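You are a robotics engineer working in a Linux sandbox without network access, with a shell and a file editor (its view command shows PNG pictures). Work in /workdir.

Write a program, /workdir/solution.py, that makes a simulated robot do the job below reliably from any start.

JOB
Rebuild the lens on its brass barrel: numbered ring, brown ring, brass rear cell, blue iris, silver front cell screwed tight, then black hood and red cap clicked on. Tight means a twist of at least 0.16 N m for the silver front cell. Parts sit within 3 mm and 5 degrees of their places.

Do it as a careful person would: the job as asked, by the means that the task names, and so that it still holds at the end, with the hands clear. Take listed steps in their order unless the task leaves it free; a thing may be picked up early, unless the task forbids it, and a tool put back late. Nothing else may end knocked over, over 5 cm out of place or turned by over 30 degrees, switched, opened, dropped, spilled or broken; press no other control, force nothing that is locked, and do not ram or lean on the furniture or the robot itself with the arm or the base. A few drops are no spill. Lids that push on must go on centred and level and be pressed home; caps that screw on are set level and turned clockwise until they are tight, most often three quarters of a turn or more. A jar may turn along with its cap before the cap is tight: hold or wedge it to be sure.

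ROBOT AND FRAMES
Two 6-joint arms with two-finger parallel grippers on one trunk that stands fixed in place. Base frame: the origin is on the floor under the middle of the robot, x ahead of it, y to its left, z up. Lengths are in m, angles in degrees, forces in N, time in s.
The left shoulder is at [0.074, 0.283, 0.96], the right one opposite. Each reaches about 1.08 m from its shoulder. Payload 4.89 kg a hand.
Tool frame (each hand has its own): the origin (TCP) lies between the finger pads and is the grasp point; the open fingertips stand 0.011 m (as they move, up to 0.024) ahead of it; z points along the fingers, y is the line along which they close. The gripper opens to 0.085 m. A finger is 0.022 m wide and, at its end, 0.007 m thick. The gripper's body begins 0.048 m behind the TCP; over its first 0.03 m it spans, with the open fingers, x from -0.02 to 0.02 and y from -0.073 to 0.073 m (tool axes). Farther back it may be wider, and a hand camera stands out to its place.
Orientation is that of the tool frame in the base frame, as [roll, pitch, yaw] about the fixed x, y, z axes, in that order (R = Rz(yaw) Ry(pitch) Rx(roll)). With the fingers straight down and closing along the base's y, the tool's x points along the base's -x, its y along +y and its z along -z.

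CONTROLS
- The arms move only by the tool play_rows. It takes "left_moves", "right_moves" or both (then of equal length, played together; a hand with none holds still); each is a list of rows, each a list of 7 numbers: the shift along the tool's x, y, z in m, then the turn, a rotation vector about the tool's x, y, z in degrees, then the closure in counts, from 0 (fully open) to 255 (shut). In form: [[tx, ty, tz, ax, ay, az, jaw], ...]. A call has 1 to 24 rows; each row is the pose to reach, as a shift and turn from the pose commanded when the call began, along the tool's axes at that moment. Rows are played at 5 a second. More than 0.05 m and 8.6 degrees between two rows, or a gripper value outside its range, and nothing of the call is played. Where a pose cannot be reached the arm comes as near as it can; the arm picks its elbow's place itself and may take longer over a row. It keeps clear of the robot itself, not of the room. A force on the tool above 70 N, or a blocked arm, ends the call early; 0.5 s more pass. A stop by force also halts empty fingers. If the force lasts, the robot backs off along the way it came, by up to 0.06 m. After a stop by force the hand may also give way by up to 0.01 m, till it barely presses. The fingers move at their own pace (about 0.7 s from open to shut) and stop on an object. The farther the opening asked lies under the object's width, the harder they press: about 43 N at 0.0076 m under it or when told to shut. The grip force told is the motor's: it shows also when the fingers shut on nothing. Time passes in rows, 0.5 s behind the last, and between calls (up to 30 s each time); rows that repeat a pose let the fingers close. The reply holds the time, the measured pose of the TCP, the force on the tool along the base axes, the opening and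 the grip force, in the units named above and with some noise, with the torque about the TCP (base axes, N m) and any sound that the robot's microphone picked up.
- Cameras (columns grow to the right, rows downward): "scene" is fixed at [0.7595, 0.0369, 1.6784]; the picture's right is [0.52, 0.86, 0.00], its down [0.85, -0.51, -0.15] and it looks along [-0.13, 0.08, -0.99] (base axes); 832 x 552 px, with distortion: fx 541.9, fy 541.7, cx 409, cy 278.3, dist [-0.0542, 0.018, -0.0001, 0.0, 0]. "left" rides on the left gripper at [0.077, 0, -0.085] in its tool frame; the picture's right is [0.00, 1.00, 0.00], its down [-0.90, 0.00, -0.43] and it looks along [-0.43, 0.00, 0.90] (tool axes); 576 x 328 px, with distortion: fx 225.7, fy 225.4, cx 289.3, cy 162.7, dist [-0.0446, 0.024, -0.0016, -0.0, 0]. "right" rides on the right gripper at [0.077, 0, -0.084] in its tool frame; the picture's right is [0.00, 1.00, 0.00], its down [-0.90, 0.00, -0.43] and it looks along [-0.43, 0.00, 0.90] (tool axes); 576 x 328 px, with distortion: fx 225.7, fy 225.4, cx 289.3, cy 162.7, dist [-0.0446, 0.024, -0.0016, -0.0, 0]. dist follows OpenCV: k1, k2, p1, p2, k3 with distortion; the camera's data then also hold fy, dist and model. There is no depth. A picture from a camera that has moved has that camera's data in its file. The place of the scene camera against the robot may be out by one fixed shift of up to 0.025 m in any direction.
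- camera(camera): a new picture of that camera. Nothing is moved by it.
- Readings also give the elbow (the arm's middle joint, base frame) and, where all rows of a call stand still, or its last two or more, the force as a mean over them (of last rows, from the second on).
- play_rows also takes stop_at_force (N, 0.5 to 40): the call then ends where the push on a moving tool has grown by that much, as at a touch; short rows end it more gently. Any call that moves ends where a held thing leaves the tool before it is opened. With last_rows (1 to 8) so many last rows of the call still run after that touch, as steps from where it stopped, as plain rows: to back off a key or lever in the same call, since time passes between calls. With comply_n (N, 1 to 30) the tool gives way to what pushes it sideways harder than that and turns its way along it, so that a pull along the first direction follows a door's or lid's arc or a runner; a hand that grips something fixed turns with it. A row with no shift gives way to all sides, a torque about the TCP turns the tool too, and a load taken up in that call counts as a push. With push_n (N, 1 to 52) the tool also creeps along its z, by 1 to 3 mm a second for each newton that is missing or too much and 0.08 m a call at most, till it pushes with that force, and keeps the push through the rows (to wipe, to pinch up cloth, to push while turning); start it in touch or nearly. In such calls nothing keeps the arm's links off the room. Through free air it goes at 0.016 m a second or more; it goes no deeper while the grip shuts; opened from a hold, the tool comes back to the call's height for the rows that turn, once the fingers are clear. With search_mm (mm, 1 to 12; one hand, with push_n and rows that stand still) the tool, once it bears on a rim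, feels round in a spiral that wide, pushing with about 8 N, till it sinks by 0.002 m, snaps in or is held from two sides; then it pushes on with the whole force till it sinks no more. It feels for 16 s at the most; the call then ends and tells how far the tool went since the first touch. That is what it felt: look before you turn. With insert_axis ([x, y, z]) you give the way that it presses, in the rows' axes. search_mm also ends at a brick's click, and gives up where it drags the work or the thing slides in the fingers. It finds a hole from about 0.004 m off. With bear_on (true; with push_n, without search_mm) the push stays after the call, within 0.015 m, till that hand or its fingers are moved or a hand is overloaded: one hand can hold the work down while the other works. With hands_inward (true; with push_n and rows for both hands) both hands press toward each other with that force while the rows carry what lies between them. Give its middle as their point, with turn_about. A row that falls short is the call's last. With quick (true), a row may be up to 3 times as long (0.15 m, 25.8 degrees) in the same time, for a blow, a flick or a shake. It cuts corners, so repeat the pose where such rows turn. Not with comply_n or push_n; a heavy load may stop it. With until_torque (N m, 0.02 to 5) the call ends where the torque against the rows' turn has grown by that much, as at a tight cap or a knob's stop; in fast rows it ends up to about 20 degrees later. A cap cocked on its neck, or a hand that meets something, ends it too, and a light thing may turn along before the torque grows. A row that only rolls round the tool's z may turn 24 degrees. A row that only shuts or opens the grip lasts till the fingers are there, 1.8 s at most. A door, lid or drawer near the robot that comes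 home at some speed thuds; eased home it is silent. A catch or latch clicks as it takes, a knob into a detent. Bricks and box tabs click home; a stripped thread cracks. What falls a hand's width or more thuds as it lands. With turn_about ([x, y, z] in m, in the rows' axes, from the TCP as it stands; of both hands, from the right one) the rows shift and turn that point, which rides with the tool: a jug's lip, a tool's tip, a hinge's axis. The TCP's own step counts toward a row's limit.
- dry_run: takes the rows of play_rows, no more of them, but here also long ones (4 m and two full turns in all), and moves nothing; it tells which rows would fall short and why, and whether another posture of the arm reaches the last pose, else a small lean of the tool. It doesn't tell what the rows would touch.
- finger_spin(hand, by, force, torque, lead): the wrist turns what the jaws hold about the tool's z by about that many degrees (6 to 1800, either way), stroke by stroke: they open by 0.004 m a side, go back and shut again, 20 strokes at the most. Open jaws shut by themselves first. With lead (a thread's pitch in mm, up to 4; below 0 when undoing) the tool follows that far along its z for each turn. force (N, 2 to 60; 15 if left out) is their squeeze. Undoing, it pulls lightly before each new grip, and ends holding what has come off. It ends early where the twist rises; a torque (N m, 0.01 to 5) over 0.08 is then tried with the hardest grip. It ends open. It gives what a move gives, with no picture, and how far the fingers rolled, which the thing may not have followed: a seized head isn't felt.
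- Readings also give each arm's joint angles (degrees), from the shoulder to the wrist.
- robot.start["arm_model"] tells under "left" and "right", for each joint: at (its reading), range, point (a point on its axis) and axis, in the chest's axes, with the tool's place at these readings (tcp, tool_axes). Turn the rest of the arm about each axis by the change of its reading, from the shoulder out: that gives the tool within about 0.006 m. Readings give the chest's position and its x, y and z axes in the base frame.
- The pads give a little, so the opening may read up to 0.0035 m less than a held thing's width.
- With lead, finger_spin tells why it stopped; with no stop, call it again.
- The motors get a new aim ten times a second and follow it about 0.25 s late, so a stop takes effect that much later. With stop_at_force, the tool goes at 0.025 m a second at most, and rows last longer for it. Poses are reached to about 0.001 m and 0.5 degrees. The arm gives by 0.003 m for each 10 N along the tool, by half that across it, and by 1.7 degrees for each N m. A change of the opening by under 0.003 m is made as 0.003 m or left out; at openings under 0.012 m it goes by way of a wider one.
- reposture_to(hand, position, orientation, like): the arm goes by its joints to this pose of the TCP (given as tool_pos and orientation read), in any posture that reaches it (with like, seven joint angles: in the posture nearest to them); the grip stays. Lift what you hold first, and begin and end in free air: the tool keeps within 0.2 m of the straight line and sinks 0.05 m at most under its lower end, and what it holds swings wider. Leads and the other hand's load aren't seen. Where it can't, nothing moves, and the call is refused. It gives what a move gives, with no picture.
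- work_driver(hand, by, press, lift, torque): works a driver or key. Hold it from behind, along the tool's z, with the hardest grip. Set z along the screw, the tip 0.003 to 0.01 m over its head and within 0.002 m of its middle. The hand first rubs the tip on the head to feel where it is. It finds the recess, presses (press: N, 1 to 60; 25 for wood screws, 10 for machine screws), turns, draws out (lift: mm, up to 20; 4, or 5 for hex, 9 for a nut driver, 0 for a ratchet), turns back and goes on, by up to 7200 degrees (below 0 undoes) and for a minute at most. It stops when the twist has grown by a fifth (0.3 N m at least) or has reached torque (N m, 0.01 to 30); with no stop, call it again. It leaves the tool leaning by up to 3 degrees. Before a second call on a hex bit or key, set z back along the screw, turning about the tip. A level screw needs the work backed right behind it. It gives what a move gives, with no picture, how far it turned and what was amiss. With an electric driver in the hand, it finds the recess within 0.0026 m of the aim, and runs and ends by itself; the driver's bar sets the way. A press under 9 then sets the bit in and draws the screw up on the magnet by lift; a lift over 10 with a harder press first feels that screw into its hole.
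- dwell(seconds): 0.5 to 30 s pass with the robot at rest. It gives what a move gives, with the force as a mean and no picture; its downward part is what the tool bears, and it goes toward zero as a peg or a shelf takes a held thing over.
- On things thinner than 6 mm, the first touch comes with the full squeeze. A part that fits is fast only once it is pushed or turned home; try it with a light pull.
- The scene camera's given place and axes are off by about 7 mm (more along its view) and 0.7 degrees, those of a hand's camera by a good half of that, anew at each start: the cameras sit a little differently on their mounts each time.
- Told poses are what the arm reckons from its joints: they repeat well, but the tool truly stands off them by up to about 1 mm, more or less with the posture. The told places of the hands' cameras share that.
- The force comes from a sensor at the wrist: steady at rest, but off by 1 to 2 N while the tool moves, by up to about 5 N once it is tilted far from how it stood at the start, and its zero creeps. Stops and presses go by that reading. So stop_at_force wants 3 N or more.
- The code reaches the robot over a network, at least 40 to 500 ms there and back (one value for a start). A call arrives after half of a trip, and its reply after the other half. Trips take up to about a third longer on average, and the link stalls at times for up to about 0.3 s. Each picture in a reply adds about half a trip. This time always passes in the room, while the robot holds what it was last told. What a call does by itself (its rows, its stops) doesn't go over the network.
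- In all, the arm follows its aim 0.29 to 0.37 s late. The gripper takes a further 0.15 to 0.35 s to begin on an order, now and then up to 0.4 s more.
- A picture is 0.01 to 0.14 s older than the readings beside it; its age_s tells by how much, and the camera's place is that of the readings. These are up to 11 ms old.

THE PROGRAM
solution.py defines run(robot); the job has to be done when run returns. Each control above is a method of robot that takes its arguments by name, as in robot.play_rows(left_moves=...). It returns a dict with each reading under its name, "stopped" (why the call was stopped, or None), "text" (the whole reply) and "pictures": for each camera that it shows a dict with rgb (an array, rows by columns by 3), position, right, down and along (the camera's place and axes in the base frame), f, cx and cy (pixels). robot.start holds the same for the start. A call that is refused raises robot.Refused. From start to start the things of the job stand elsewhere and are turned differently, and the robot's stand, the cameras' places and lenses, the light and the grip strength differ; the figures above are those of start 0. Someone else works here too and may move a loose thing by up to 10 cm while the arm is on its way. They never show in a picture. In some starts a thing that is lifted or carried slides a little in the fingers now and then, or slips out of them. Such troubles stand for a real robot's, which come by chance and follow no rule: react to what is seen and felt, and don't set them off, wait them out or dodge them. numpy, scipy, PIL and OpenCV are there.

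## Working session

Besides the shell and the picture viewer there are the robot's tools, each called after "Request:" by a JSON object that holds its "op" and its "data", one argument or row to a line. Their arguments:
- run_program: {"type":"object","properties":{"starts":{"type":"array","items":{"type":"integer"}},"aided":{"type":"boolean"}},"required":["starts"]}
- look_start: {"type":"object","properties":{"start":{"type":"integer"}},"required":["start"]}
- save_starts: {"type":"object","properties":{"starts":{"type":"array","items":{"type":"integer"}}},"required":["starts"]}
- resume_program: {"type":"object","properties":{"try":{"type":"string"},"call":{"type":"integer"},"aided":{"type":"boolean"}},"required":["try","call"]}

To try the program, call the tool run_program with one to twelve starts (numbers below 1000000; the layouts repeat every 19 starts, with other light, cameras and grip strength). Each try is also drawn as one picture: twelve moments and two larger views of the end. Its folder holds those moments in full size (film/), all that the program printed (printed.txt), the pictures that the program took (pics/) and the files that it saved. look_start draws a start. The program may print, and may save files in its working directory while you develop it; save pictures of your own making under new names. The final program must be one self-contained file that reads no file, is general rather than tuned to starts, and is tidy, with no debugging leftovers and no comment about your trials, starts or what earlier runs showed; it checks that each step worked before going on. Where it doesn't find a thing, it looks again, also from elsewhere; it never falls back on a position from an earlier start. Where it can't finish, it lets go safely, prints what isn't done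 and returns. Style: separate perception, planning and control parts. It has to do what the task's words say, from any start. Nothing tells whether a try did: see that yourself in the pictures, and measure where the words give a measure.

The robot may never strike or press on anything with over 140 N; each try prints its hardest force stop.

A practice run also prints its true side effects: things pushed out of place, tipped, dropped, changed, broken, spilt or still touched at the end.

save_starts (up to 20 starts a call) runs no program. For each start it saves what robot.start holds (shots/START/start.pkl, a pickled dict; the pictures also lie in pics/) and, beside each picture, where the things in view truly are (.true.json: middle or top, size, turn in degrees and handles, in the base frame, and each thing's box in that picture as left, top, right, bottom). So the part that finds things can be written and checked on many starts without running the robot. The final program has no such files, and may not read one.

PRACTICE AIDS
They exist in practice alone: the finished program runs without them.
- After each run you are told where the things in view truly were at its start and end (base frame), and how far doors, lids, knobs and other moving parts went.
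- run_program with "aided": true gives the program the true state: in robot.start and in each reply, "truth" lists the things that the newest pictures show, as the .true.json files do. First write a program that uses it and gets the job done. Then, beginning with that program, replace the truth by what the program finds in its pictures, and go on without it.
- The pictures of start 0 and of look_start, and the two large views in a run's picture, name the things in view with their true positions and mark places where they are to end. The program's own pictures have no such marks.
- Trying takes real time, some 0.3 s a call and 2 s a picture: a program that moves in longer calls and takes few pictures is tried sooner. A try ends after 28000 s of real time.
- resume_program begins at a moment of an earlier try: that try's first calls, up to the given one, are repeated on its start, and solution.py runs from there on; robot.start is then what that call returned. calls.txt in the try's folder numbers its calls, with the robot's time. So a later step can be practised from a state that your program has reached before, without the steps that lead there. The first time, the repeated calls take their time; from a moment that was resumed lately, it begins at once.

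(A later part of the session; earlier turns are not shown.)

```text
truly, at the end (base frame, m): numbered aperture ring middle [0.644, 0.042, 0.766], turned -12.0 degrees; brown focus ring middle [0.643, 0.042, 0.782], turned 27.0 degrees; silver front cell middle [0.643, 0.042, 0.807], turned -20.0 degrees; short black hood middle [0.643, 0.042, 0.827], turned -9.0 degrees; red slip cap middle [0.643, 0.042, 0.836], turned -36.0 degrees; silica gel jar lid middle [0.785, 0.403, 0.84], turned -30.0 degrees; drying dish middle [0.658, 0.262, 0.761], turned -45.0 degrees; silica gel jar middle [0.785, 0.403, 0.792], turned -30.0 degrees
truly, parts that move: lens cleaner pump head slides from 0 (shut) to 5 (open) mm: -0 at the start, -0 to -0 on the way, -0 at the end
-0.2, 0.1, -14.9][0, 0, 0, 51]  -> [642.3, 42.9, 867.9] [179.8, 0.8, 157.5] F [0.5, 0.0, 0.7] M [0.02, 0.09, 0.01] w 68.0 0.0  
   #246 t632 l 2x[-1.1, 0.0, 0.1][0, 1, -1, 255]  -> [643.2, 42.5, 868.4] [-180.0, 0.0, 158.3] F [0.2, -0.8, 1.1] M [0.12, 0.05, 0.01] w 0.0 41.2  
   #247 t634 l 2x[-0.1, -0.0, -0.6][0, 0, 0, 255] {'stop_at_force': 6} -> [643.2, 42.5, 868.4] [-180.0, 0.0, 158.3] F [0.1, -0.7, 1.3] M [0.11, 0.03, 0.01] w 0.0 41.0  
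   #248 t636 l 2x[0.0, 0.0, 0.0][0, 0, 0, 255]  -> [643.2, 42.6, 868.4] [-180.0, 0.0, 158.3] F [0.3, -1.0, 1.0] M [0.14, 0.05, 0.01] w 0.0 41.1  
   #249 t638 l 8x[0.0, 0.0, 0.0][0, 0, 0, 255] {'push_n': 20} -> [643.7, 41.8, 866.5] [-180.0, 0.3, 158.3] F [-0.5, 1.6, 19.3] M [0.04, 0.18, 0.02] w 0.0 40.3  
   #250 t641 l 8x[0.0, 0.0, 0.0][0, 0, 0, 255] {'push_n': 30} -> [643.7, 42.2, 865.1] [179.9, 0.2, 158.3] F [-5.7, 3.6, 30.2] M [0.11, 0.3, 0.02] w 0.0 41.1  ['heard: snap']
   #251 t644 l 8x[0.0, 0.0, 0.0][0, 0, 0, 255] {'push_n': 2} -> [643.4, 42.4, 865.8] [-180.0, 0.0, 158.3] F [0.7, 0.0, 1.3] M [0.02, 0.08, 0.02] w 0.0 40.8  
 < click  = True (0.0s) 
 > gap_to_seat (red cap)
 > feel_top (0.042,0.1019,0.008)
   #252 t646 l 2x[-0.0, -0.0, -7.8][0, 0, 0, 255]  -> [643.6, 42.2, 872.9] [-180.0, 0.0, 158.3] F [0.6, -0.2, -0.3] M [0.03, 0.09, 0.0] w 0.0 40.9  
   #253 t648 l 2x[0.1, -0.1, 1.4][0, 0, 0, 130]  -> [643.0, 42.6, 871.9] [-180.0, 0.0, 158.3] F [0.5, 0.6, 0.6] M [-0.08, 0.08, 0.02] w 41.6 0.1  
   #254 t650 l 3x[-0.1, -0.0, 4.0][0, 0, 0, 130] {'stop_at_force': 4} -> [642.9, 42.3, 868.2] [-180.0, 0.0, 158.3] F [-0.1, -0.2, 0.8] M [0.03, -0.02, 0.03] w 41.6 0.0  
   #255 t652 l 12x[0.0, 0.0, 12.0][0, 0, 0, 130] {'stop_at_force': 4} -> [642.9, 42.3, 864.2] [-180.0, 0.0, 158.3] F [-0.2, -0.4, 1.8] M [0.07, -0.06, 0.03] w 41.6 0.1 stopped in row 7 (left hand): the force on the tool changed by as much as was asked; the commanded pose now lies on the row's line, as far along as th 
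 < feel_top  = 0.1021 (0.0s) 
 < gap_to_seat  = 0.0001579 (0.0s) 
   #256 t654 l 3x[0.0, -0.0, -59.8][0, 0, 0, 130]  -> [642.4, 42.4, 923.7] [-180.0, 0.0, 158.3] F [0.1, -0.2, 0.2] M [0.03, 0.04, 0.01] w 41.6 0.1  
   #257 t658 l 12x[263.1, 301.7, -156.0][0, 0, -39, 130]  -> [510.5, 421.0, 1079.1] [-179.6, -0.1, -162.7] F [0.2, -0.6, 0.6] M [0.1, 0.03, 0.01] w 41.6 0.0  
   #258 t659 l 2x[1.0, -0.8, -0.8][0, 0, 0, 130]  -> [510.5, 419.7, 1080.2] [179.9, 0.1, -162.8] F [-0.8, -0.3, 0.6] M [0.07, -0.13, 0.01] w 41.6 0.1  
The lens is rebuilt.

start 8: the program ran to its end; ended at 608 s after 250 calls; force stops 0; side effects: none; picture: runs/013_start8/film.png
truly, at the start (base frame, m): numbered aperture ring middle [0.567, 0.015, 0.746], turned -52.0 degrees; brown focus ring middle [0.664, -0.033, 0.75], turned -104.0 degrees; brass rear cell middle [0.82, -0.216, 0.749], turned -50.0 degrees; blue iris middle [0.57, 0.109, 0.747], turned -23.0 degrees; silver front cell middle [0.597, 0.188, 0.755], turned -47.0 degrees; short black hood middle [0.772, -0.082, 0.752], turned -8.0 degrees; red slip cap middle [0.656, 0.126, 0.746], turned -52.0 degrees; silica gel jar lid middle [0.856, 0.403, 0.84], turned -30.0 degrees; silica gel jar middle [0.856, 0.403, 0.792], turned -30.0 degrees; drying dish middle [0.728, 0.262, 0.761], turned -45.0 degrees; lens cleaner pump head middle [1.047, 0.24, 0.875], slid to -0.0 (shut 0.0, open 0.005)
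truly, at the end (base frame, m): numbered aperture ring middle [0.715, 0.042, 0.766], turned -15.0 degrees; brown focus ring middle [0.714, 0.042, 0.782], turned -8.0 degrees; silver front cell middle [0.714, 0.042, 0.807], turned -8.0 degrees; short black hood middle [0.714, 0.042, 0.827], turned 0.0 degrees; red slip cap middle [0.714, 0.042, 0.836], turned 61.0 degrees; silica gel jar lid middle [0.856, 0.403, 0.84], turned -30.0 degrees; drying dish middle [0.728, 0.262, 0.761], turned -45.0 degrees
truly, parts that move: lens cleaner pump head slides from 0 (shut) to 5 (open) mm: -0 at the start, -0 to -0 on the way, -0 at the end; grey filter case lid turns from 0 (shut) to 125 (open) degrees: -0 at the start, -0 to -0 on the way, -0 at the end
4.1, 42.2, 867.9] [179.8, 0.4, -154.2] F [-0.4, 0.1, 0.0] M [-0.03, -0.06, 0.02] w 68.0 0.1  
   #238 t583 r 2x[-0.2, 0.1, -0.0][0, 0, 0, 255]  -> [714.3, 42.2, 868.0] [-179.7, 0.0, -154.2] F [-0.7, 0.0, -0.2] M [-0.01, -0.11, 0.02] w 0.0 38.9  
   #239 t584 r 2x[0.0, 0.1, -0.7][0, 0, 0, 255] {'stop_at_force': 6} -> [714.3, 42.2, 868.0] [-179.7, 0.0, -154.2] F [-0.8, 0.0, 0.0] M [-0.02, -0.11, 0.01] w 0.0 38.8  
   #240 t586 r 2x[0.0, 0.0, 0.0][0, 0, 0, 255]  -> [714.3, 42.2, 868.0] [-179.7, 0.0, -154.2] F [-0.8, -0.1, -0.1] M [0.01, -0.12, 0.01] w 0.0 39.0  
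   #241 t588 r 8x[0.0, 0.0, 0.0][0, 0, 0, 255] {'push_n': 20} -> [714.4, 42.4, 866.5] [-179.9, 0.0, -154.2] F [-4.9, -2.5, 19.7] M [-0.17, 0.05, 0.03] w 0.0 37.6  
   #242 t591 r 8x[0.0, 0.0, 0.0][0, 0, 0, 255] {'push_n': 30} -> [714.1, 42.1, 865.5] [-179.9, 0.0, -154.2] F [-7.2, -4.5, 29.8] M [-0.12, 0.09, 0.03] w 0.0 38.0  ['heard: snap']
   #243 t594 r 8x[0.0, 0.0, 0.0][0, 0, 0, 255] {'push_n': 2} -> [714.1, 42.2, 866.1] [-179.9, -0.2, -154.2] F [-0.3, 0.0, 0.8] M [-0.02, -0.06, 0.03] w 0.0 38.3  
 < click  = True (0.0s) 
 > gap_to_seat (red cap)
 > feel_top (0.042,0.1019,0.008)
   #244 t595 r 2x[-0.0, -0.0, -7.8][0, 0, 0, 255]  -> [714.1, 42.4, 873.5] [-179.9, -0.2, -154.2] F [-1.1, 0.0, -0.1] M [-0.02, -0.15, 0.03] w 0.0 38.1  
   #245 t597 r 2x[-0.1, 0.0, 1.6][0, 0, 0, 130]  -> [714.1, 42.5, 871.5] [-180.0, -0.2, -154.7] F [-0.9, 0.3, 0.8] M [-0.05, -0.11, 0.01] w 41.2 0.0  
   #246 t599 r 3x[0.0, -0.1, 3.8][0, 0, 0, 130] {'stop_at_force': 4} -> [714.3, 42.6, 868.2] [-180.0, -0.2, -154.7] F [-0.7, 0.4, 0.6] M [-0.07, -0.1, 0.02] w 41.2 0.0  
   #247 t601 r 12x[0.0, 0.0, 12.0][0, 0, 0, 130] {'stop_at_force': 4} -> [714.5, 42.4, 864.5] [-180.0, -0.2, -154.7] F [-0.4, 1.0, 1.5] M [-0.16, -0.06, 0.02] w 41.2 0.0 stopped in row 7 (right hand): the force on the tool changed by as much as was asked; the commanded pose now lies on the row's line, as far along as t 
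 < feel_top  = 0.1021 (0.0s) 
 < gap_to_seat  = 0.00019 (0.0s) 
   #248 t603 r 4x[0.2, -0.0, -60.3][0, 0, 0, 130]  -> [714.4, 42.6, 924.5] [179.9, -0.2, -154.7] F [-0.4, 0.6, 0.3] M [-0.1, -0.06, 0.01] w 41.2 0.1  
   #249 t607 r 15x[383.2, -330.5, -154.1][0, 0, 43, 130]  -> [510.6, -420.7, 1078.7] [180.0, -0.1, 162.8] F [-0.2, 0.9, 0.3] M [-0.14, -0.03, 0.02] w 41.2 0.0  
   #250 t608 r 2x[1.0, 0.5, -1.3][0, 0, 0, 130]  -> [509.5, -419.5, 1079.9] [179.9, -0.1, 162.7] F [0.0, 0.2, 0.0] M [-0.03, -0.01, 0.01] w 41.2 0.0  
The lens is rebuilt.

start 10: the program ran to its end; ended at 597 s after 254 calls; force stops 0; side effects: none; picture: runs/013_start10/film.png
truly, at the start (base frame, m): numbered aperture ring middle [0.709, -0.063, 0.746], turned -57.0 degrees; brown focus ring middle [0.872, -0.034, 0.75], turned -35.0 degrees; brass rear cell middle [0.939, -0.13, 0.749], turned -14.0 degrees; blue iris middle [0.637, 0.035, 0.747], turned 39.0 degrees; silver front cell middle [0.635, 0.173, 0.755], turned 12.0 degrees; short black hood middle [0.839, -0.14, 0.752], turned -58.0 degrees; red slip cap middle [0.756, 0.127, 0.746], turned -15.0 degrees; drying dish middle [0.799, 0.262, 0.761], turned -45.0 degrees
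truly, at the end (base frame, m): numbered aperture ring middle [0.785, 0.043, 0.766], turned -49.0 degrees; brown focus ring middle [0.785, 0.043, 0.782], turned 1.0 degrees; silver front cell middle [0.785, 0.043, 0.807], turned -24.0 degrees; short black hood middle [0.785, 0.043, 0.827], turned -14.0 degrees; red slip cap middle [0.785, 0.043, 0.836], turned 54.0 degrees
truly, parts that move: grey filter case lid turns from 0 (shut) to 125 (open) degrees: -0 at the start, -0 to -0 on the way, -0 at the end
][0, 0, 0, 51]  -> [784.5, 43.0, 868.2] [-179.8, 0.2, -156.5] F [0.6, 1.0, 0.0] M [-0.16, 0.11, 0.01] w 68.5 0.1  
   #242 t574 r 2x[-0.0, -0.1, 0.1][0, 0, 0, 255]  -> [784.3, 42.8, 867.3] [-179.8, 0.1, -156.5] F [0.2, 1.1, 0.0] M [-0.18, 0.05, -0.01] w 0.0 36.8  
   #243 t575 r 2x[-0.1, -0.0, -1.1][0, 0, 0, 255] {'stop_at_force': 6} -> [784.2, 42.9, 868.8] [-179.8, 0.1, -156.5] F [0.2, 0.6, -0.2] M [-0.1, 0.05, 0.0] w 0.0 36.9  
   #244 t576 r 2x[0.0, 0.0, 0.0][0, 0, 0, 255]  -> [784.2, 42.9, 868.7] [-179.8, 0.1, -156.5] F [0.5, 0.6, -0.2] M [-0.1, 0.09, 0.01] w 0.0 36.5  
   #245 t579 r 8x[0.0, 0.0, 0.0][0, 0, 0, 255] {'push_n': 20} -> [784.7, 43.5, 866.5] [-179.8, 0.3, -156.5] F [-4.2, -0.3, 21.4] M [-0.08, 0.21, -0.01] w 0.0 36.4  
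   #246 t581 r 8x[0.0, 0.0, 0.0][0, 0, 0, 255] {'push_n': 30} -> [784.3, 43.5, 865.6] [-179.9, 0.2, -156.4] F [-6.1, -0.9, 29.1] M [-0.14, 0.24, -0.02] w 0.0 36.1  ['heard: snap']
   #247 t584 r 8x[0.0, 0.0, 0.0][0, 0, 0, 255] {'push_n': 2} -> [784.6, 42.5, 866.2] [-179.8, -0.1, -156.5] F [-0.1, 0.5, 1.2] M [-0.08, -0.01, 0.0] w 0.0 35.9  
 < click  = True (0.0s) 
 > gap_to_seat (red cap)
 > feel_top (0.042,0.1019,0.008)
   #248 t585 r 2x[-0.0, -0.0, -7.7][0, 0, 0, 255]  -> [784.6, 42.5, 873.4] [-179.8, -0.1, -156.5] F [0.5, 0.6, -0.1] M [-0.11, 0.08, 0.02] w 0.0 36.9  
   #249 t586 r 2x[-0.3, 0.3, 1.5][0, 0, 0, 130]  -> [784.2, 43.4, 872.1] [-179.8, -0.1, -156.5] F [0.9, 0.6, 0.1] M [-0.1, 0.15, -0.01] w 41.2 0.0  
   #250 t588 r 3x[-0.1, -0.2, 4.0][0, 0, 0, 130] {'stop_at_force': 4} -> [784.6, 42.6, 868.3] [-179.9, -0.1, -156.5] F [0.5, 0.5, 0.4] M [-0.08, 0.07, 0.02] w 41.2 0.1  
   #251 t590 r 12x[0.0, 0.0, 12.0][0, 0, 0, 130] {'stop_at_force': 4} -> [784.8, 42.5, 864.4] [-179.9, -0.1, -156.5] F [0.2, 0.6, 1.1] M [-0.09, 0.01, 0.02] w 41.2 0.0 stopped in row 8 (right hand): the force on the tool changed by as much as was asked; the commanded pose now lies on the row's line, as far along as t 
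 < feel_top  = 0.102 (0.0s) 
 < gap_to_seat  = 9e-05 (0.0s) 
   #252 t592 r 3x[0.1, -0.1, -59.8][0, 0, 0, 130]  -> [784.7, 42.4, 924.0] [179.6, -0.1, -156.5] F [0.4, 0.4, 0.7] M [-0.08, 0.06, 0.01] w 41.2 0.1  
   #253 t596 r 15x[436.4, -314.3, -155.5][0, 0, 41, 130]  -> [511.8, -420.8, 1079.8] [179.9, 0.0, 162.9] F [0.3, 0.7, 0.0] M [-0.12, 0.05, 0.01] w 41.2 0.1  
   #254 t597 r 2x[1.7, 0.3, 0.0][0, 0, 0, 130]  -> [510.6, -420.1, 1079.6] [180.0, 0.0, 162.4] F [0.1, 0.8, -0.4] M [-0.12, 0.04, 0.0] w 41.2 0.1  
The lens is rebuilt.

start 11: the program ran to its end; ended at 542 s after 234 calls; force stops 0; side effects: none; picture: runs/013_start11/film.png
truly, at the start (base frame, m): numbered aperture ring middle [0.582, -0.042, 0.746], turned -131.0 degrees; brown focus ring middle [0.822, -0.138, 0.75], turned -42.0 degrees; brass rear cell middle [0.807, -0.221, 0.749], turned -175.0 degrees; blue iris middle [0.544, 0.019, 0.747], turned -22.0 degrees; silver front cell middle [0.604, 0.153, 0.755], turned -34.0 degrees; short black hood middle [0.646, -0.136, 0.752], turned -20.0 degrees; red slip cap middle [0.643, 0.081, 0.746], turned 133.0 degrees; silica gel jar lid middle [0.856, 0.332, 0.84], turned -30.0 degrees; drying dish middle [0.728, 0.191, 0.761], turned -45.0 degrees; silica gel jar middle [0.856, 0.332, 0.792], turned -30.0 degrees; lens cleaner pump head middle [1.047, 0.17, 0.875], slid to -0.0 (shut 0.0, open 0.005)
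truly, at the end (base frame, m): numbered aperture ring middle [0.715, -0.028, 0.766], turned -89.0 degrees; brown focus ring middle [0.714, -0.028, 0.782], turned -17.0 degrees; silver front cell middle [0.714, -0.028, 0.807], turned -88.0 degrees; short black hood middle [0.714, -0.028, 0.827], turned -58.0 degrees; red slip cap middle [0.714, -0.028, 0.836], turned 94.0 degrees; silica gel jar lid middle [0.856, 0.332, 0.84], turned -30.0 degrees
truly, parts that move: lens cleaner pump head slides from 0 (shut) to 5 (open) mm: -0 at the start, -0 to -0 on the way, -0 at the end; grey filter case lid turns from 0 (shut) to 125 (open) degrees: -0 at the start, -0 to -0 on the way, -0 at the end
867.8] [179.9, 0.0, -159.1] F [0.1, -0.1, -0.1] M [-0.01, 0.0, -0.03] w 68.5 0.1  
   #222 t519 r 2x[0.2, 0.2, -0.1][0, 0, 0, 255]  -> [714.5, -28.1, 867.8] [179.9, 0.0, -159.1] F [-0.1, 0.1, -0.1] M [-0.03, -0.03, -0.03] w 0.0 41.5  
   #223 t520 r 2x[0.1, 0.1, -0.9][0, 0, 0, 255] {'stop_at_force': 6} -> [713.9, -27.5, 868.9] [179.9, 0.0, -159.1] F [-0.1, -0.2, -0.3] M [0.03, -0.02, -0.02] w 0.0 40.9  
   #224 t522 r 2x[0.0, 0.0, 0.0][0, 0, 0, 255]  -> [713.9, -27.5, 868.9] [179.9, 0.0, -159.1] F [0.0, 0.1, -0.4] M [-0.03, -0.01, -0.02] w 0.0 41.2  
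   #225 t524 r 8x[0.0, 0.0, 0.0][0, 0, 0, 255] {'push_n': 20} -> [714.1, -27.2, 866.4] [-180.0, 0.3, -159.0] F [-3.5, -0.6, 19.7] M [-0.06, 0.07, -0.02] w 0.0 41.0  
   #226 t527 r 8x[0.0, 0.0, 0.0][0, 0, 0, 255] {'push_n': 30} -> [713.7, -27.3, 865.5] [179.9, 0.1, -159.1] F [-9.4, -2.4, 29.7] M [-0.1, 0.23, -0.03] w 0.0 41.3  ['heard: snap']
   #227 t529 r 8x[0.0, 0.0, 0.0][0, 0, 0, 255] {'push_n': 2} -> [713.9, -27.8, 866.1] [179.9, 0.0, -159.1] F [-0.4, 0.0, 2.7] M [-0.01, -0.04, -0.02] w 0.0 40.9  
 < click  = True (0.0s) 
 > gap_to_seat (red cap)
 > feel_top (0.042,0.1019,0.008)
   #228 t530 r 2x[0.0, 0.0, -7.7][0, 0, 0, 255]  -> [713.7, -27.7, 873.4] [179.9, 0.0, -159.1] F [-0.1, 0.0, -0.1] M [-0.01, -0.03, -0.03] w 0.0 41.2  
   #229 t532 r 2x[-0.1, -0.3, 1.5][0, 0, 0, 130]  -> [714.4, -27.9, 871.1] [179.9, 0.0, -159.1] F [-0.3, -0.1, -0.1] M [-0.01, -0.07, -0.01] w 41.6 0.1  
   #230 t534 r 3x[0.1, 0.0, 3.7][0, 0, 0, 130] {'stop_at_force': 4} -> [714.4, -28.3, 868.3] [179.9, 0.0, -159.1] F [-0.2, -0.2, 0.5] M [0.0, -0.05, -0.01] w 41.6 0.1  
   #231 t536 r 12x[0.0, 0.0, 12.0][0, 0, 0, 130] {'stop_at_force': 4} -> [714.8, -28.1, 864.4] [179.9, 0.0, -159.1] F [0.1, 0.3, 1.4] M [-0.04, -0.02, -0.02] w 41.6 0.1 stopped in row 7 (right hand): the force on the tool changed by as much as was asked; the commanded pose now lies on the row's line, as far along as t 
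 < feel_top  = 0.1021 (0.0s) 
 < gap_to_seat  = 0.0001643 (0.0s) 
   #232 t538 r 3x[0.0, 0.1, -59.8][0, 0, 0, 130]  -> [714.4, -28.4, 924.2] [-179.6, 0.2, -159.1] F [-0.3, 0.0, -0.2] M [-0.01, -0.05, -0.03] w 41.6 0.0  
   #233 t541 r 13x[330.8, -293.5, -155.6][0, 0, 38, 130]  -> [509.1, -419.4, 1081.6] [-179.6, 0.0, 162.9] F [-0.1, 0.5, 0.2] M [-0.07, -0.02, -0.02] w 41.6 0.1  
   #234 t542 r 2x[-1.2, -0.4, 1.5][0, 0, 0, 130]  -> [510.7, -420.5, 1079.6] [179.9, 0.2, 162.4] F [-0.1, 0.0, 0.3] M [-0.02, -0.03, -0.01] w 41.6 0.0  
The lens is rebuilt.

start 16: the program ran to its end; ended at 423 s after 212 calls; force stops 0; side effects: none; picture: runs/013_start16/film.png
truly, at the start (base frame, m): numbered aperture ring middle [0.713, -0.06, 0.746], turned -77.0 degrees; brown focus ring middle [0.942, -0.066, 0.75], turned 138.0 degrees; brass rear cell middle [0.836, -0.226, 0.749], turned 160.0 degrees; blue iris middle [0.585, 0.042, 0.747], turned -36.0 degrees; silver front cell middle [0.637, 0.183, 0.755], turned -25.0 degrees; short black hood middle [0.805, -0.143, 0.752], turned -40.0 degrees; red slip cap middle [0.751, 0.146, 0.746], turned -54.0 degrees; silica gel jar lid middle [0.926, 0.403, 0.84], turned -30.0 degrees; drying dish middle [0.799, 0.262, 0.761], turned -45.0 degrees; silica gel jar middle [0.926, 0.403, 0.792], turned -30.0 degrees
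truly, at the end (base frame, m): numbered aperture ring middle [0.785, 0.042, 0.766], turned -49.0 degrees; brown focus ring middle [0.785, 0.042, 0.782], turned 177.0 degrees; brass rear cell middle [0.855, -0.264, 0.75], turned -37.0 degrees; blue iris middle [0.585, 0.042, 0.747], turned -36.0 degrees; silver front cell middle [0.637, 0.183, 0.755], turned -25.0 degrees; short black hood middle [0.805, -0.143, 0.752], turned -40.0 degrees; red slip cap middle [0.751, 0.146, 0.746], turned -54.0 degrees; dust brush middle [1.11, -0.12, 0.756], turned -33.0 degrees; lens cloth middle [0.967, 0.115, 0.743], its own corners [[0.841, 0.102, 0.744], [0.979, -0.011, 0.743], [1.092, 0.128, 0.745], [0.954, 0.242, 0.743]], 100% lying open; clear uv filter middle [1.273, -0.219, 0.743], turned -35.0 degrees
truly, parts that move: lens cleaner pump head slides from 0 (shut) to 5 (open) mm: -0 at the start, -0 to -0 on the way, -0 at the end; grey filter case lid turns from 0 (shut) to 125 (open) degrees: -0 at the start, -0 to -0 on the way, -0 at the end
n 0.0 m 0.69) (0.1s)   TRUTH [0.785, 0.043, 0.802] z [0.792, 0.811] tilt 0
 < find_held (brass rear cell,[780.6, 41.04, 797.04]) = S([780.36, 42.44, 797.67] lean 7.1 m 0.85) (0.1s)   TRUTH [0.785, 0.043, 0.802] z [0.792, 0.811] tilt 0
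brass rear cell: it does not go on
 > recover (brass rear cell)
 > put_down (brass rear cell,[846.06, -227.44, 740.22])
   #211 t420 r 2x[0.1, -0.2, -27.4][0, 0, 0, 255]  -> [783.9, 42.5, 853.7] [179.9, -0.5, -156.2] F [-0.9, 0.3, -0.6] M [-0.04, -0.13, -0.02] w 21.7 37.9  
   #212 t423 r 11x[48.9, -272.2, 0.0][0, 0, 0, 255]  -> [848.9, -226.1, 854.3] [180.0, -0.1, -156.2] F [0.1, 0.7, -0.2] M [-0.11, 0.03, -0.02] w 0.0 27.7 stopped in row 11 (right hand): the held thing left the tool; the commanded pose is now the measured one 
Traceback (most recent call last):
  File "solution.py", line 1015, in run
    self.fit(part)
    ~~~~~~~~^^^^^^
  File "solution.py", line 1071, in g
    t0 = _tm.process_time(); r = f(*a, **k)
                                 ~^^^^^^^^^
  File "solution.py", line 986, in fit
    self.set_on(part)
    ~~~~~~~~~~~^^^^^^
  File "solution.py", line 1071, in g
    t0 = _tm.process_time(); r = f(*a, **k)
                                 ~^^^^^^^^^
  File "solution.py", line 927, in set_on
    raise Trouble("it does not go on")
<run_path>.Trouble: it does not go on

During handling of the above exception, another exception occurred:

Traceback (most recent call last):
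  File "solution.py", line 1093, in run
    _run(_P)
    ~~~~^^^^
  File "solution.py", line 1027, in run
    left = job.run()
  File "solution.py", line 1019, in run
    self.recover(part)
    ~~~~~~~~~~~~^^^^^^
  File "solution.py", line 1071, in g
    t0 = _tm.process_time(); r = f(*a, **k)
                                 ~^^^^^^^^^
  File "solution.py", line 1002, in recover
    self.put_down(part, self.places[part])
    ~~~~~~~~~~~~~^^^^^^^^^^^^^^^^^^^^^^^^^
  File "solution.py", line 1071, in g
    t0 = _tm.process_time(); r = f(*a, **k)
                                 ~^^^^^^^^^
  File "solution.py", line 871, in put_down
    arm.travel(pose, self.floor)
    ~~~~~~~~~~^^^^^^^^^^^^^^^^^^
  File "solution.py", line 642, in travel
    self.go(raised(target, opening or self.opening, floor))
    ~~~~~~~^^^^^^^^^^^^^^^^^^^^^^^^^^^^^^^^^^^^^^^^^^^^^^^^
  File "solution.py", line 616, in go
    raise Trouble(stopped)
<run_path>.Trouble: stopped in row 11 (right hand): the held thing left the tool; the commanded pose is now the measured one

start 18: the program ran to its end; ended at 305 s after 129 calls; force stops 0; side effects: none; picture: runs/013_start18/film.png
truly, at the start (base frame, m): numbered aperture ring middle [0.718, 0.119, 0.746], turned -71.0 degrees; brown focus ring middle [0.78, 0.01, 0.75], turned 150.0 degrees; brass rear cell middle [0.847, -0.082, 0.749], turned -148.0 degrees; blue iris middle [0.612, 0.139, 0.747], turned -58.0 degrees; silver front cell middle [0.728, 0.247, 0.755], turned -36.0 degrees; short black hood middle [0.967, 0.035, 0.752], turned -66.0 degrees; red slip cap middle [0.8, 0.203, 0.746], turned 36.0 degrees; drying dish middle [0.87, 0.332, 0.761], turned -45.0 degrees; silica gel jar lid middle [0.997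, 0.474, 0.84], turned -30.0 degrees
truly, at the end (base frame, m): numbered aperture ring middle [0.856, 0.113, 0.766], turned -23.0 degrees; brown focus ring middle [0.856, 0.113, 0.782], turned -157.0 degrees; brass rear cell middle [0.849, -0.094, 0.751], turned -155.0 degrees; blue iris middle [0.612, 0.139, 0.747], turned -58.0 degrees; silver front cell middle [0.728, 0.247, 0.755], turned -36.0 degrees; short black hood middle [0.967, 0.035, 0.752], turned -66.0 degrees; red slip cap middle [0.8, 0.203, 0.746], turned 36.0 degrees
truly, parts that move: lens cleaner pump head slides from 0 (shut) to 5 (open) mm: -0 at the start, -0 to -0 on the way, -0 at the end
 739.42]) = None (0.2s)   TRUTH [0.849, -0.094, 0.751] z [0.739, 0.763] tilt 90
brass rear cell: it was not found
 > recover (brass rear cell)
   #119 t284 l 2x[0.0, 0.0, 0.0][0, 0, 0, 4]  -> [510.3, 420.7, 1079.6] [179.9, 0.1, -162.9] F [0.1, 0.1, -0.7] M [0.02, 0.01, -0.01] w 84.2 0.1  
 > fit (brass rear cell)
 > take (brass rear cell)
 > locate (brass rear cell)
 > look_at (brass rear cell,[826.4, -50.9, 739.42],0.02)
 > plan_grasp (brass rear cell,[826.4, -50.9, 739.42])
 < plan_grasp  = (left,P([826.4, -50.9, 772.88] y-23 t0)) (0.0s) 
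   #120 t290 l 22x[-162.2, -543.9, 219.3][0, 0, 40, 2]  -> [827.5, -50.1, 859.6] [-179.9, -0.2, 156.9] F [-0.3, 0.5, -0.4] M [-0.07, -0.05, -0.02] w 84.2 0.1  
   #121 t291 l 2x[0.7, -1.2, -0.8][0, 0, 0, 2]  -> [826.2, -50.5, 860.7] [179.8, 0.2, 157.4] F [0.0, 0.2, -0.3] M [-0.02, 0.0, 0.0] w 84.2 0.1  
   #122 camera left pic 32
 < find_shape (brass rear cell,[826.4, -50.9, 739.42]) = None (0.1s)   TRUTH [0.849, -0.094, 0.751] z [0.739, 0.763] tilt 90
 < look_at  = (None,View) (0.1s) 
 > look_at (brass rear cell,[826.4, -50.9, 739.42],0.15)
 > plan_grasp (brass rear cell,[826.4, -50.9, 739.42])
 < plan_grasp  = (left,P([826.4, -50.9, 772.88] y-23 t0)) (0.0s) 
   #123 t295 l 6x[22.3, 3.7, -130.2][0, 0, 0, 2]  -> [806.5, -38.8, 990.5] [179.8, 0.3, 157.4] F [-0.3, 0.8, -0.4] M [-0.1, -0.07, -0.03] w 84.2 0.0  
   #124 t296 l 2x[0.4, -0.1, 0.2][0, 0, 0, 2]  -> [806.5, -38.9, 990.4] [179.8, 0.2, 157.4] F [-0.2, 0.6, -0.7] M [-0.08, -0.04, -0.04] w 84.2 0.1  
   #125 camera left pic 33
 < find_shape (brass rear cell,[826.4, -50.9, 739.42]) = None (0.1s)   TRUTH [0.849, -0.094, 0.751] z [0.739, 0.763] tilt 90
 < look_at  = (None,View) (0.2s) 
 > scene_view ()
   #126 t301 l 15x[451.5, 307.5, -89.8][0, 0, -40, 2]  -> [509.4, 419.6, 1079.8] [179.9, 0.2, -162.7] F [0.2, -0.1, -0.4] M [0.01, 0.01, -0.02] w 84.2 0.1  
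   #127 camera scene pic 34
 < scene_view  = View (0.1s) 
 < find_shape (brass rear cell,[855.31, 113.11, 739.42]) = None (0.3s)   TRUTH [0.849, -0.094, 0.751] z [0.739, 0.763] tilt 90
brass rear cell: it was not found
 > recover (brass rear cell)
   #128 t304 l 2x[0.0, 0.0, 0.0][0, 0, 0, 4]  -> [509.6, 419.5, 1079.8] [179.8, 0.1, -162.8] F [0.0, 0.0, -0.4] M [0.01, -0.03, -0.02] w 84.2 0.0  
   #129 t305 l 2x[-0.2, 0.1, -0.1][0, 0, 0, 4]  -> [510.0, 420.5, 1079.9] [179.8, 0.1, -162.8] F [0.1, -0.1, -0.5] M [0.02, -0.01, -0.02] w 84.2 0.1  
Not done: brass rear cell, blue iris, silver front cell, black hood, red cap
```

```bash
cd /workdir; for d in runs/013_start*; do echo "== $d"; grep -n -v -e '^   #' -e '^ [<>]' $d/printed.txt | grep -v -e '^[0-9]*:  ' -e Traceback -e '^[0-9]*:$' | cut -c1-130; grep -e 'left the tool' -e 'heard' -e search_mm $d/printed.txt | grep '^   #' | grep -v "heard: snap'" | sed -e 's/, /,/g' -e 's/F \[.*\] w/w/' | cut -c1-220; done
```

```text
== runs/013_start1
211:brass rear cell: stopped in row 4 (right hand): the held thing left the tool; the commanded pose is now the measured one
238:brass rear cell: it was not found
267:brass rear cell: it was not found
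293:brass rear cell: it was not found
297:Not done: brass rear cell, blue iris, silver front cell, black hood, red cap
   #76 t162 l 4x[0.0,0.0,0.0][0,0,0,255] {'push_n': 8,'search_mm': 3} -> [784.5,42.8,793.7] [-179.9,0.8,164.6] w 55.6 40.4  ['the left tool went since the first touch: [-0.0007,0.0006,-0.0003]']
   #94 t194 r 4x[-0.4,0.0,-80.5][0,0,0,255]  -> [915.5,-138.0,854.7] [-179.9,-0.1,-155.3] w 0.0 32.6 stopped in row 4 (right hand): the held thing left the tool; the commanded pose is now the measured one 
== runs/013_start10
496:The lens is rebuilt.
   #213 t515 r 4x[0.0,0.0,0.0][0,0,0,255] {'push_n': 8,'search_mm': 3} -> [784.5,42.5,837.8] [-179.8,0.6,-157.8] w 54.5 43.7 stopped in row 4 (right hand): it sank and bears again,or is held from two sides; the commanded
== runs/013_start11
457:The lens is rebuilt.
   #192 t458 r 4x[0.0,0.0,0.0][0,0,0,255] {'push_n': 8,'search_mm': 3} -> [714.4,-27.9,843.6] [-179.8,0.4,-159.3] w 54.0 50.2 stopped in row 4 (right hand): it sank and bears again,or is held from two sides; the commande
== runs/013_start16
123:numbered ring: stopped in row 4 (left hand): the held thing left the tool; the commanded pose is now the measured one
312:brass rear cell: it does not go on
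385:brass rear cell: it does not go on
458:brass rear cell: it does not go on
478:<run_path>.Trouble: it does not go on
480:During handling of the above exception, another exception occurred:
508:<run_path>.Trouble: stopped in row 11 (right hand): the held thing left the tool; the commanded pose is now the measured one
   #52 t96 l 4x[-0.1,-0.1,-89.2][0,0,0,255]  -> [713.0,-60.7,850.2] [179.8,-0.3,138.1] w 38.4 1.6 stopped in row 4 (left hand): the held thing left the tool; the commanded pose is now the measured one 
   #106 t216 r 4x[0.0,0.0,0.0][0,0,0,255] {'push_n': 8,'search_mm': 3} -> [783.2,41.9,794.1] [179.8,0.1,-156.5] w 56.4 37.3 stopped in row 4 (right hand): it sank and bears again,or is held from two sides; the commanded 
   #125 t255 r 4x[0.0,0.0,0.0][0,0,0,255] {'push_n': 8,'search_mm': 3} -> [783.7,42.5,825.6] [-179.9,0.0,-156.3] w 21.7 37.9 stopped in row 4 (right hand): it sank and bears again,or is held from two sides; the commanded
   #132 t268 r 4x[0.0,0.0,0.0][0,0,0,255] {'push_n': 8,'search_mm': 3} -> [783.9,42.7,825.7] [-179.8,-0.1,-156.3] w 21.7 38.2 stopped in row 4 (right hand): it sank and bears again,or is held from two sides; the commande
   #139 t279 r 4x[0.0,0.0,0.0][0,0,0,255] {'push_n': 8,'search_mm': 3} -> [784.2,42.8,825.7] [-179.9,-0.5,-156.2] w 21.7 37.9 stopped in row 4 (right hand): it sank and bears again,or is held from two sides; the commande
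   #160 t324 r 4x[0.0,0.0,0.0][0,0,0,255] {'push_n': 8,'search_mm': 3} -> [784.0,41.5,825.8] [179.3,0.1,-155.4] w 22.0 38.0 stopped in row 4 (right hand): it sank and bears again,or is held from two sides; the commanded 
   #167 t337 r 4x[0.0,0.0,0.0][0,0,0,255] {'push_n': 8,'search_mm': 3} -> [784.1,42.9,825.7] [-179.9,-0.4,-156.4] w 22.0 37.5 stopped in row 4 (right hand): it sank and bears again,or is held from two sides; the commande
   #174 t350 r 4x[0.0,0.0,0.0][0,0,0,255] {'push_n': 8,'search_mm': 3} -> [783.5,42.1,825.8] [-180.0,0.0,-156.5] w 22.0 37.8 stopped in row 4 (right hand): it sank and bears again,or is held from two sides; the commanded
   #195 t393 r 4x[0.0,0.0,0.0][0,0,0,255] {'push_n': 8,'search_mm': 3} -> [782.5,41.9,825.7] [-179.9,0.2,-156.3] w 22.0 38.1 stopped in row 4 (right hand): it sank and bears again,or is held from two sides; the commanded
   #202 t406 r 4x[0.0,0.0,0.0][0,0,0,255] {'push_n': 8,'search_mm': 3} -> [783.2,42.3,825.5] [-179.8,0.3,-156.3] w 22.0 37.8 stopped in row 4 (right hand): it sank and bears again,or is held from two sides; the commanded
   #209 t418 r 4x[0.0,0.0,0.0][0,0,0,255] {'push_n': 8,'search_mm': 3} -> [783.4,42.5,826.8] [-179.6,-0.3,-156.2] w 21.7 37.9 stopped in row 4 (right hand): it sank and bears again,or is held from two sides; the commande
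   #212 t423 r 11x[48.9,-272.2,0.0][0,0,0,255]  -> [848.9,-226.1,854.3] [180.0,-0.1,-156.2] w 0.0 27.7 stopped in row 11 (right hand): the held thing left the tool; the commanded pose is now the measured one 
== runs/013_start18
228:brass rear cell: stopped in row 4 (left hand): the held thing left the tool; the commanded pose is now the measured one
254:brass rear cell: it was not found
281:brass rear cell: it was not found
308:brass rear cell: it was not found
312:Not done: brass rear cell, blue iris, silver front cell, black hood, red cap
   #71 t175 l 4x[0.0,0.0,0.0][0,0,0,255] {'push_n': 8,'search_mm': 3} -> [855.6,112.6,792.7] [179.7,-0.1,168.0] w 55.4 42.6 stopped in row 4 (left hand): it sank and bears again,or is held from two sides; the commanded p
   #101 t248 l 4x[-0.2,-0.2,-80.6][0,0,0,255]  -> [826.4,-50.9,853.8] [-179.9,-0.2,-142.9] w 0.0 33.9 stopped in row 4 (left hand): the held thing left the tool; the commanded pose is now the measured one 
== runs/013_start2
458:The lens is rebuilt.
== runs/013_start3
463:The lens is rebuilt.
   #135 t275 r 4x[0.0,0.0,0.0][0,0,0,255] {'push_n': 8,'search_mm': 3} -> [677.9,77.5,818.2] [-179.9,-0.3,-149.9] w 51.9 39.7  ['the right tool went since the first touch: [0.0001,0.0002,-0.0003]']
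== runs/013_start4
527:The lens is rebuilt.
   #72 t148 l 4x[0.0,0.0,0.0][0,0,0,255] {'push_n': 8,'search_mm': 3} -> [855.5,112.7,793.6] [179.8,0.6,167.9] w 56.3 45.6 stopped in row 4 (left hand): it sank and bears again,or is held from two sides; the commanded po
   #114 t242 l 4x[0.0,0.0,0.0][0,0,0,255] {'push_n': 8,'search_mm': 3} -> [854.9,113.5,825.2] [-179.9,0.8,168.5] w 22.1 45.9 stopped in row 4 (left hand): it sank and bears again,or is held from two sides; the commanded 
== runs/013_start5
251:blue iris: stopped in row 9 (right hand): the held thing left the tool; the commanded pose is now the measured one
325:blue iris: it does not go on
400:blue iris: it does not go on
477:blue iris: it does not go on
491:Not done: blue iris, silver front cell, black hood, red cap
   #111 t198 r 9x[-159.1,-163.5,0.0][0,0,12,255]  -> [715.9,-29.4,863.9] [179.9,-0.1,-159.2] w 0.0 34.6 stopped in row 9 (right hand): the held thing left the tool; the commanded pose is now the measured one 
   #127 t241 r 4x[0.0,0.0,0.0][0,0,0,255] {'push_n': 8,'search_mm': 3} -> [717.5,-28.2,834.3] [179.9,0.2,-160.1] w 30.4 47.4  ['the right tool went since the first touch: [0.0023,0.0007,-0.0019]']
   #135 t267 r 4x[0.0,0.0,0.0][0,0,0,255] {'push_n': 8,'search_mm': 3} -> [713.3,-26.6,834.2] [-179.6,0.4,-160.5] w 30.4 47.8  ['the right tool went since the first touch: [-0.0018,0.0026,-0.0001]']
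   #143 t293 r 4x[0.0,0.0,0.0][0,0,0,255] {'push_n': 8,'search_mm': 3} -> [713.2,-26.5,834.3] [-179.6,0.2,-160.0] w 30.4 47.6  ['the right tool went since the first touch: [-0.0016,0.0026,0.0]']
   #164 t353 r 4x[0.0,0.0,0.0][0,0,0,255] {'push_n': 8,'search_mm': 3} -> [711.9,-26.6,836.4] [-179.9,0.1,-160.1] w 30.4 48.2  ['the right tool went since the first touch: [-0.0023,0.002,-0.0001]']
   #172 t378 r 4x[0.0,0.0,0.0][0,0,0,255] {'push_n': 8,'search_mm': 3} -> [712.8,-26.3,836.0] [-179.9,0.5,-160.0] w 30.4 47.9  ['the right tool went since the first touch: [-0.0017,0.0029,-0.0001]']
   #180 t404 r 4x[0.0,0.0,0.0][0,0,0,255] {'push_n': 8,'search_mm': 3} -> [713.2,-31.7,835.9] [-179.9,0.3,-160.4] w 30.4 47.3  ['the right tool went since the first touch: [-0.0017,-0.0023,-0.0001]']
   #203 t461 r 4x[0.0,0.0,0.0][0,0,0,255] {'push_n': 8,'search_mm': 3} -> [713.1,-31.5,835.9] [-179.9,0.4,-160.3] w 30.4 47.7  ['the right tool went since the first touch: [-0.002,-0.0023,-0.0001]']
   #211 t486 r 4x[0.0,0.0,0.0][0,0,0,255] {'push_n': 8,'search_mm': 3} -> [712.7,-26.8,835.7] [-180.0,0.3,-160.4] w 30.4 47.8  ['the right tool went since the first touch: [-0.0018,0.0023,-0.0001]']
   #219 t512 r 4x[0.0,0.0,0.0][0,0,0,255] {'push_n': 8,'search_mm': 3} -> [712.7,-26.6,835.9] [-179.9,0.1,-160.5] w 30.4 47.6  ['the right tool went since the first touch: [-0.0024,0.0024,-0.0001]']
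== runs/013_start6
295:silver front cell: stopped in row 5 (right hand): the held thing left the tool; the commanded pose is now the measured one
498:The lens is rebuilt.
   #77 t170 r 4x[0.0,0.0,0.0][0,0,0,255] {'push_n': 8,'search_mm': 3} -> [749.1,6.9,803.8] [179.9,0.4,-157.9] w 56.3 36.2 stopped in row 4 (right hand): it sank and bears again,or is held from two sides; the commanded po
   #129 t274 r 5x[0.2,0.3,-102.1][0,0,0,255]  -> [636.6,179.6,865.0] [179.9,0.1,-112.9] w 40.6 0.0 stopped in row 5 (right hand): the held thing left the tool; the commanded pose is now the measured one 
   #208 t504 r 4x[0.0,0.0,0.0][0,0,0,255] {'push_n': 8,'search_mm': 3} -> [748.1,6.7,837.5] [-179.9,0.8,-158.9] w 54.4 35.5 stopped in row 4 (right hand): it sank and bears again,or is held from two sides; the commanded 
== runs/013_start7
164:brown ring: stopped in row 4 (left hand): the held thing left the tool; the commanded pose is now the measured one
317:silver front cell: stopped in row 5 (left hand): the held thing left the tool; the commanded pose is now the measured one
522:The lens is rebuilt.
   #70 t164 l 4x[0.0,-0.1,-88.0][0,0,0,255]  -> [741.6,0.5,849.1] [179.7,0.4,112.9] w 35.6 1.8 stopped in row 4 (left hand): the held thing left the tool; the commanded pose is now the measured one 
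   #136 t318 l 5x[0.5,-0.5,-102.0][0,0,0,255]  -> [522.2,188.2,863.8] [-180.0,0.2,138.4] w 6.5 2.0 stopped in row 5 (left hand): the held thing left the tool; the commanded pose is now the measured one 
   #213 t557 l 4x[0.0,0.0,0.0][0,0,0,255] {'push_n': 8,'search_mm': 3} -> [643.0,42.3,838.2] [179.8,0.7,158.1] w 54.3 48.7 stopped in row 4 (left hand): it sank and bears again,or is held from two sides; the commanded po
   #243 t626 l 4x[0.0,0.0,0.0][0,0,0,255] {'push_n': 8,'search_mm': 3} -> [642.3,42.6,853.2] [179.8,0.7,157.5] w 55.1 50.1 stopped in row 4 (left hand): it sank and bears again,or is held from two sides; the commanded po
== runs/013_start8
205:brass rear cell: it is no longer where it was seen
494:The lens is rebuilt.
   #76 t176 l 4x[0.0,0.0,0.0][0,0,0,255] {'push_n': 8,'search_mm': 3} -> [712.8,42.3,793.9] [179.5,0.2,160.1] w 55.6 47.5 stopped in row 4 (left hand): it sank and bears again,or is held from two sides; the commanded pos
   #207 t511 r 4x[0.0,0.0,0.0][0,0,0,255] {'push_n': 8,'search_mm': 3} -> [712.9,41.2,838.5] [179.9,0.6,-155.8] w 54.8 47.8 stopped in row 4 (right hand): it sank and bears again,or is held from two sides; the commanded 
   #235 t578 r 4x[0.0,0.0,0.0][0,0,0,255] {'push_n': 8,'search_mm': 3} -> [713.9,42.0,853.8] [179.8,0.4,-154.2] w 55.2 47.5 stopped in row 4 (right hand): it sank and bears again,or is held from two sides; the commanded 
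```

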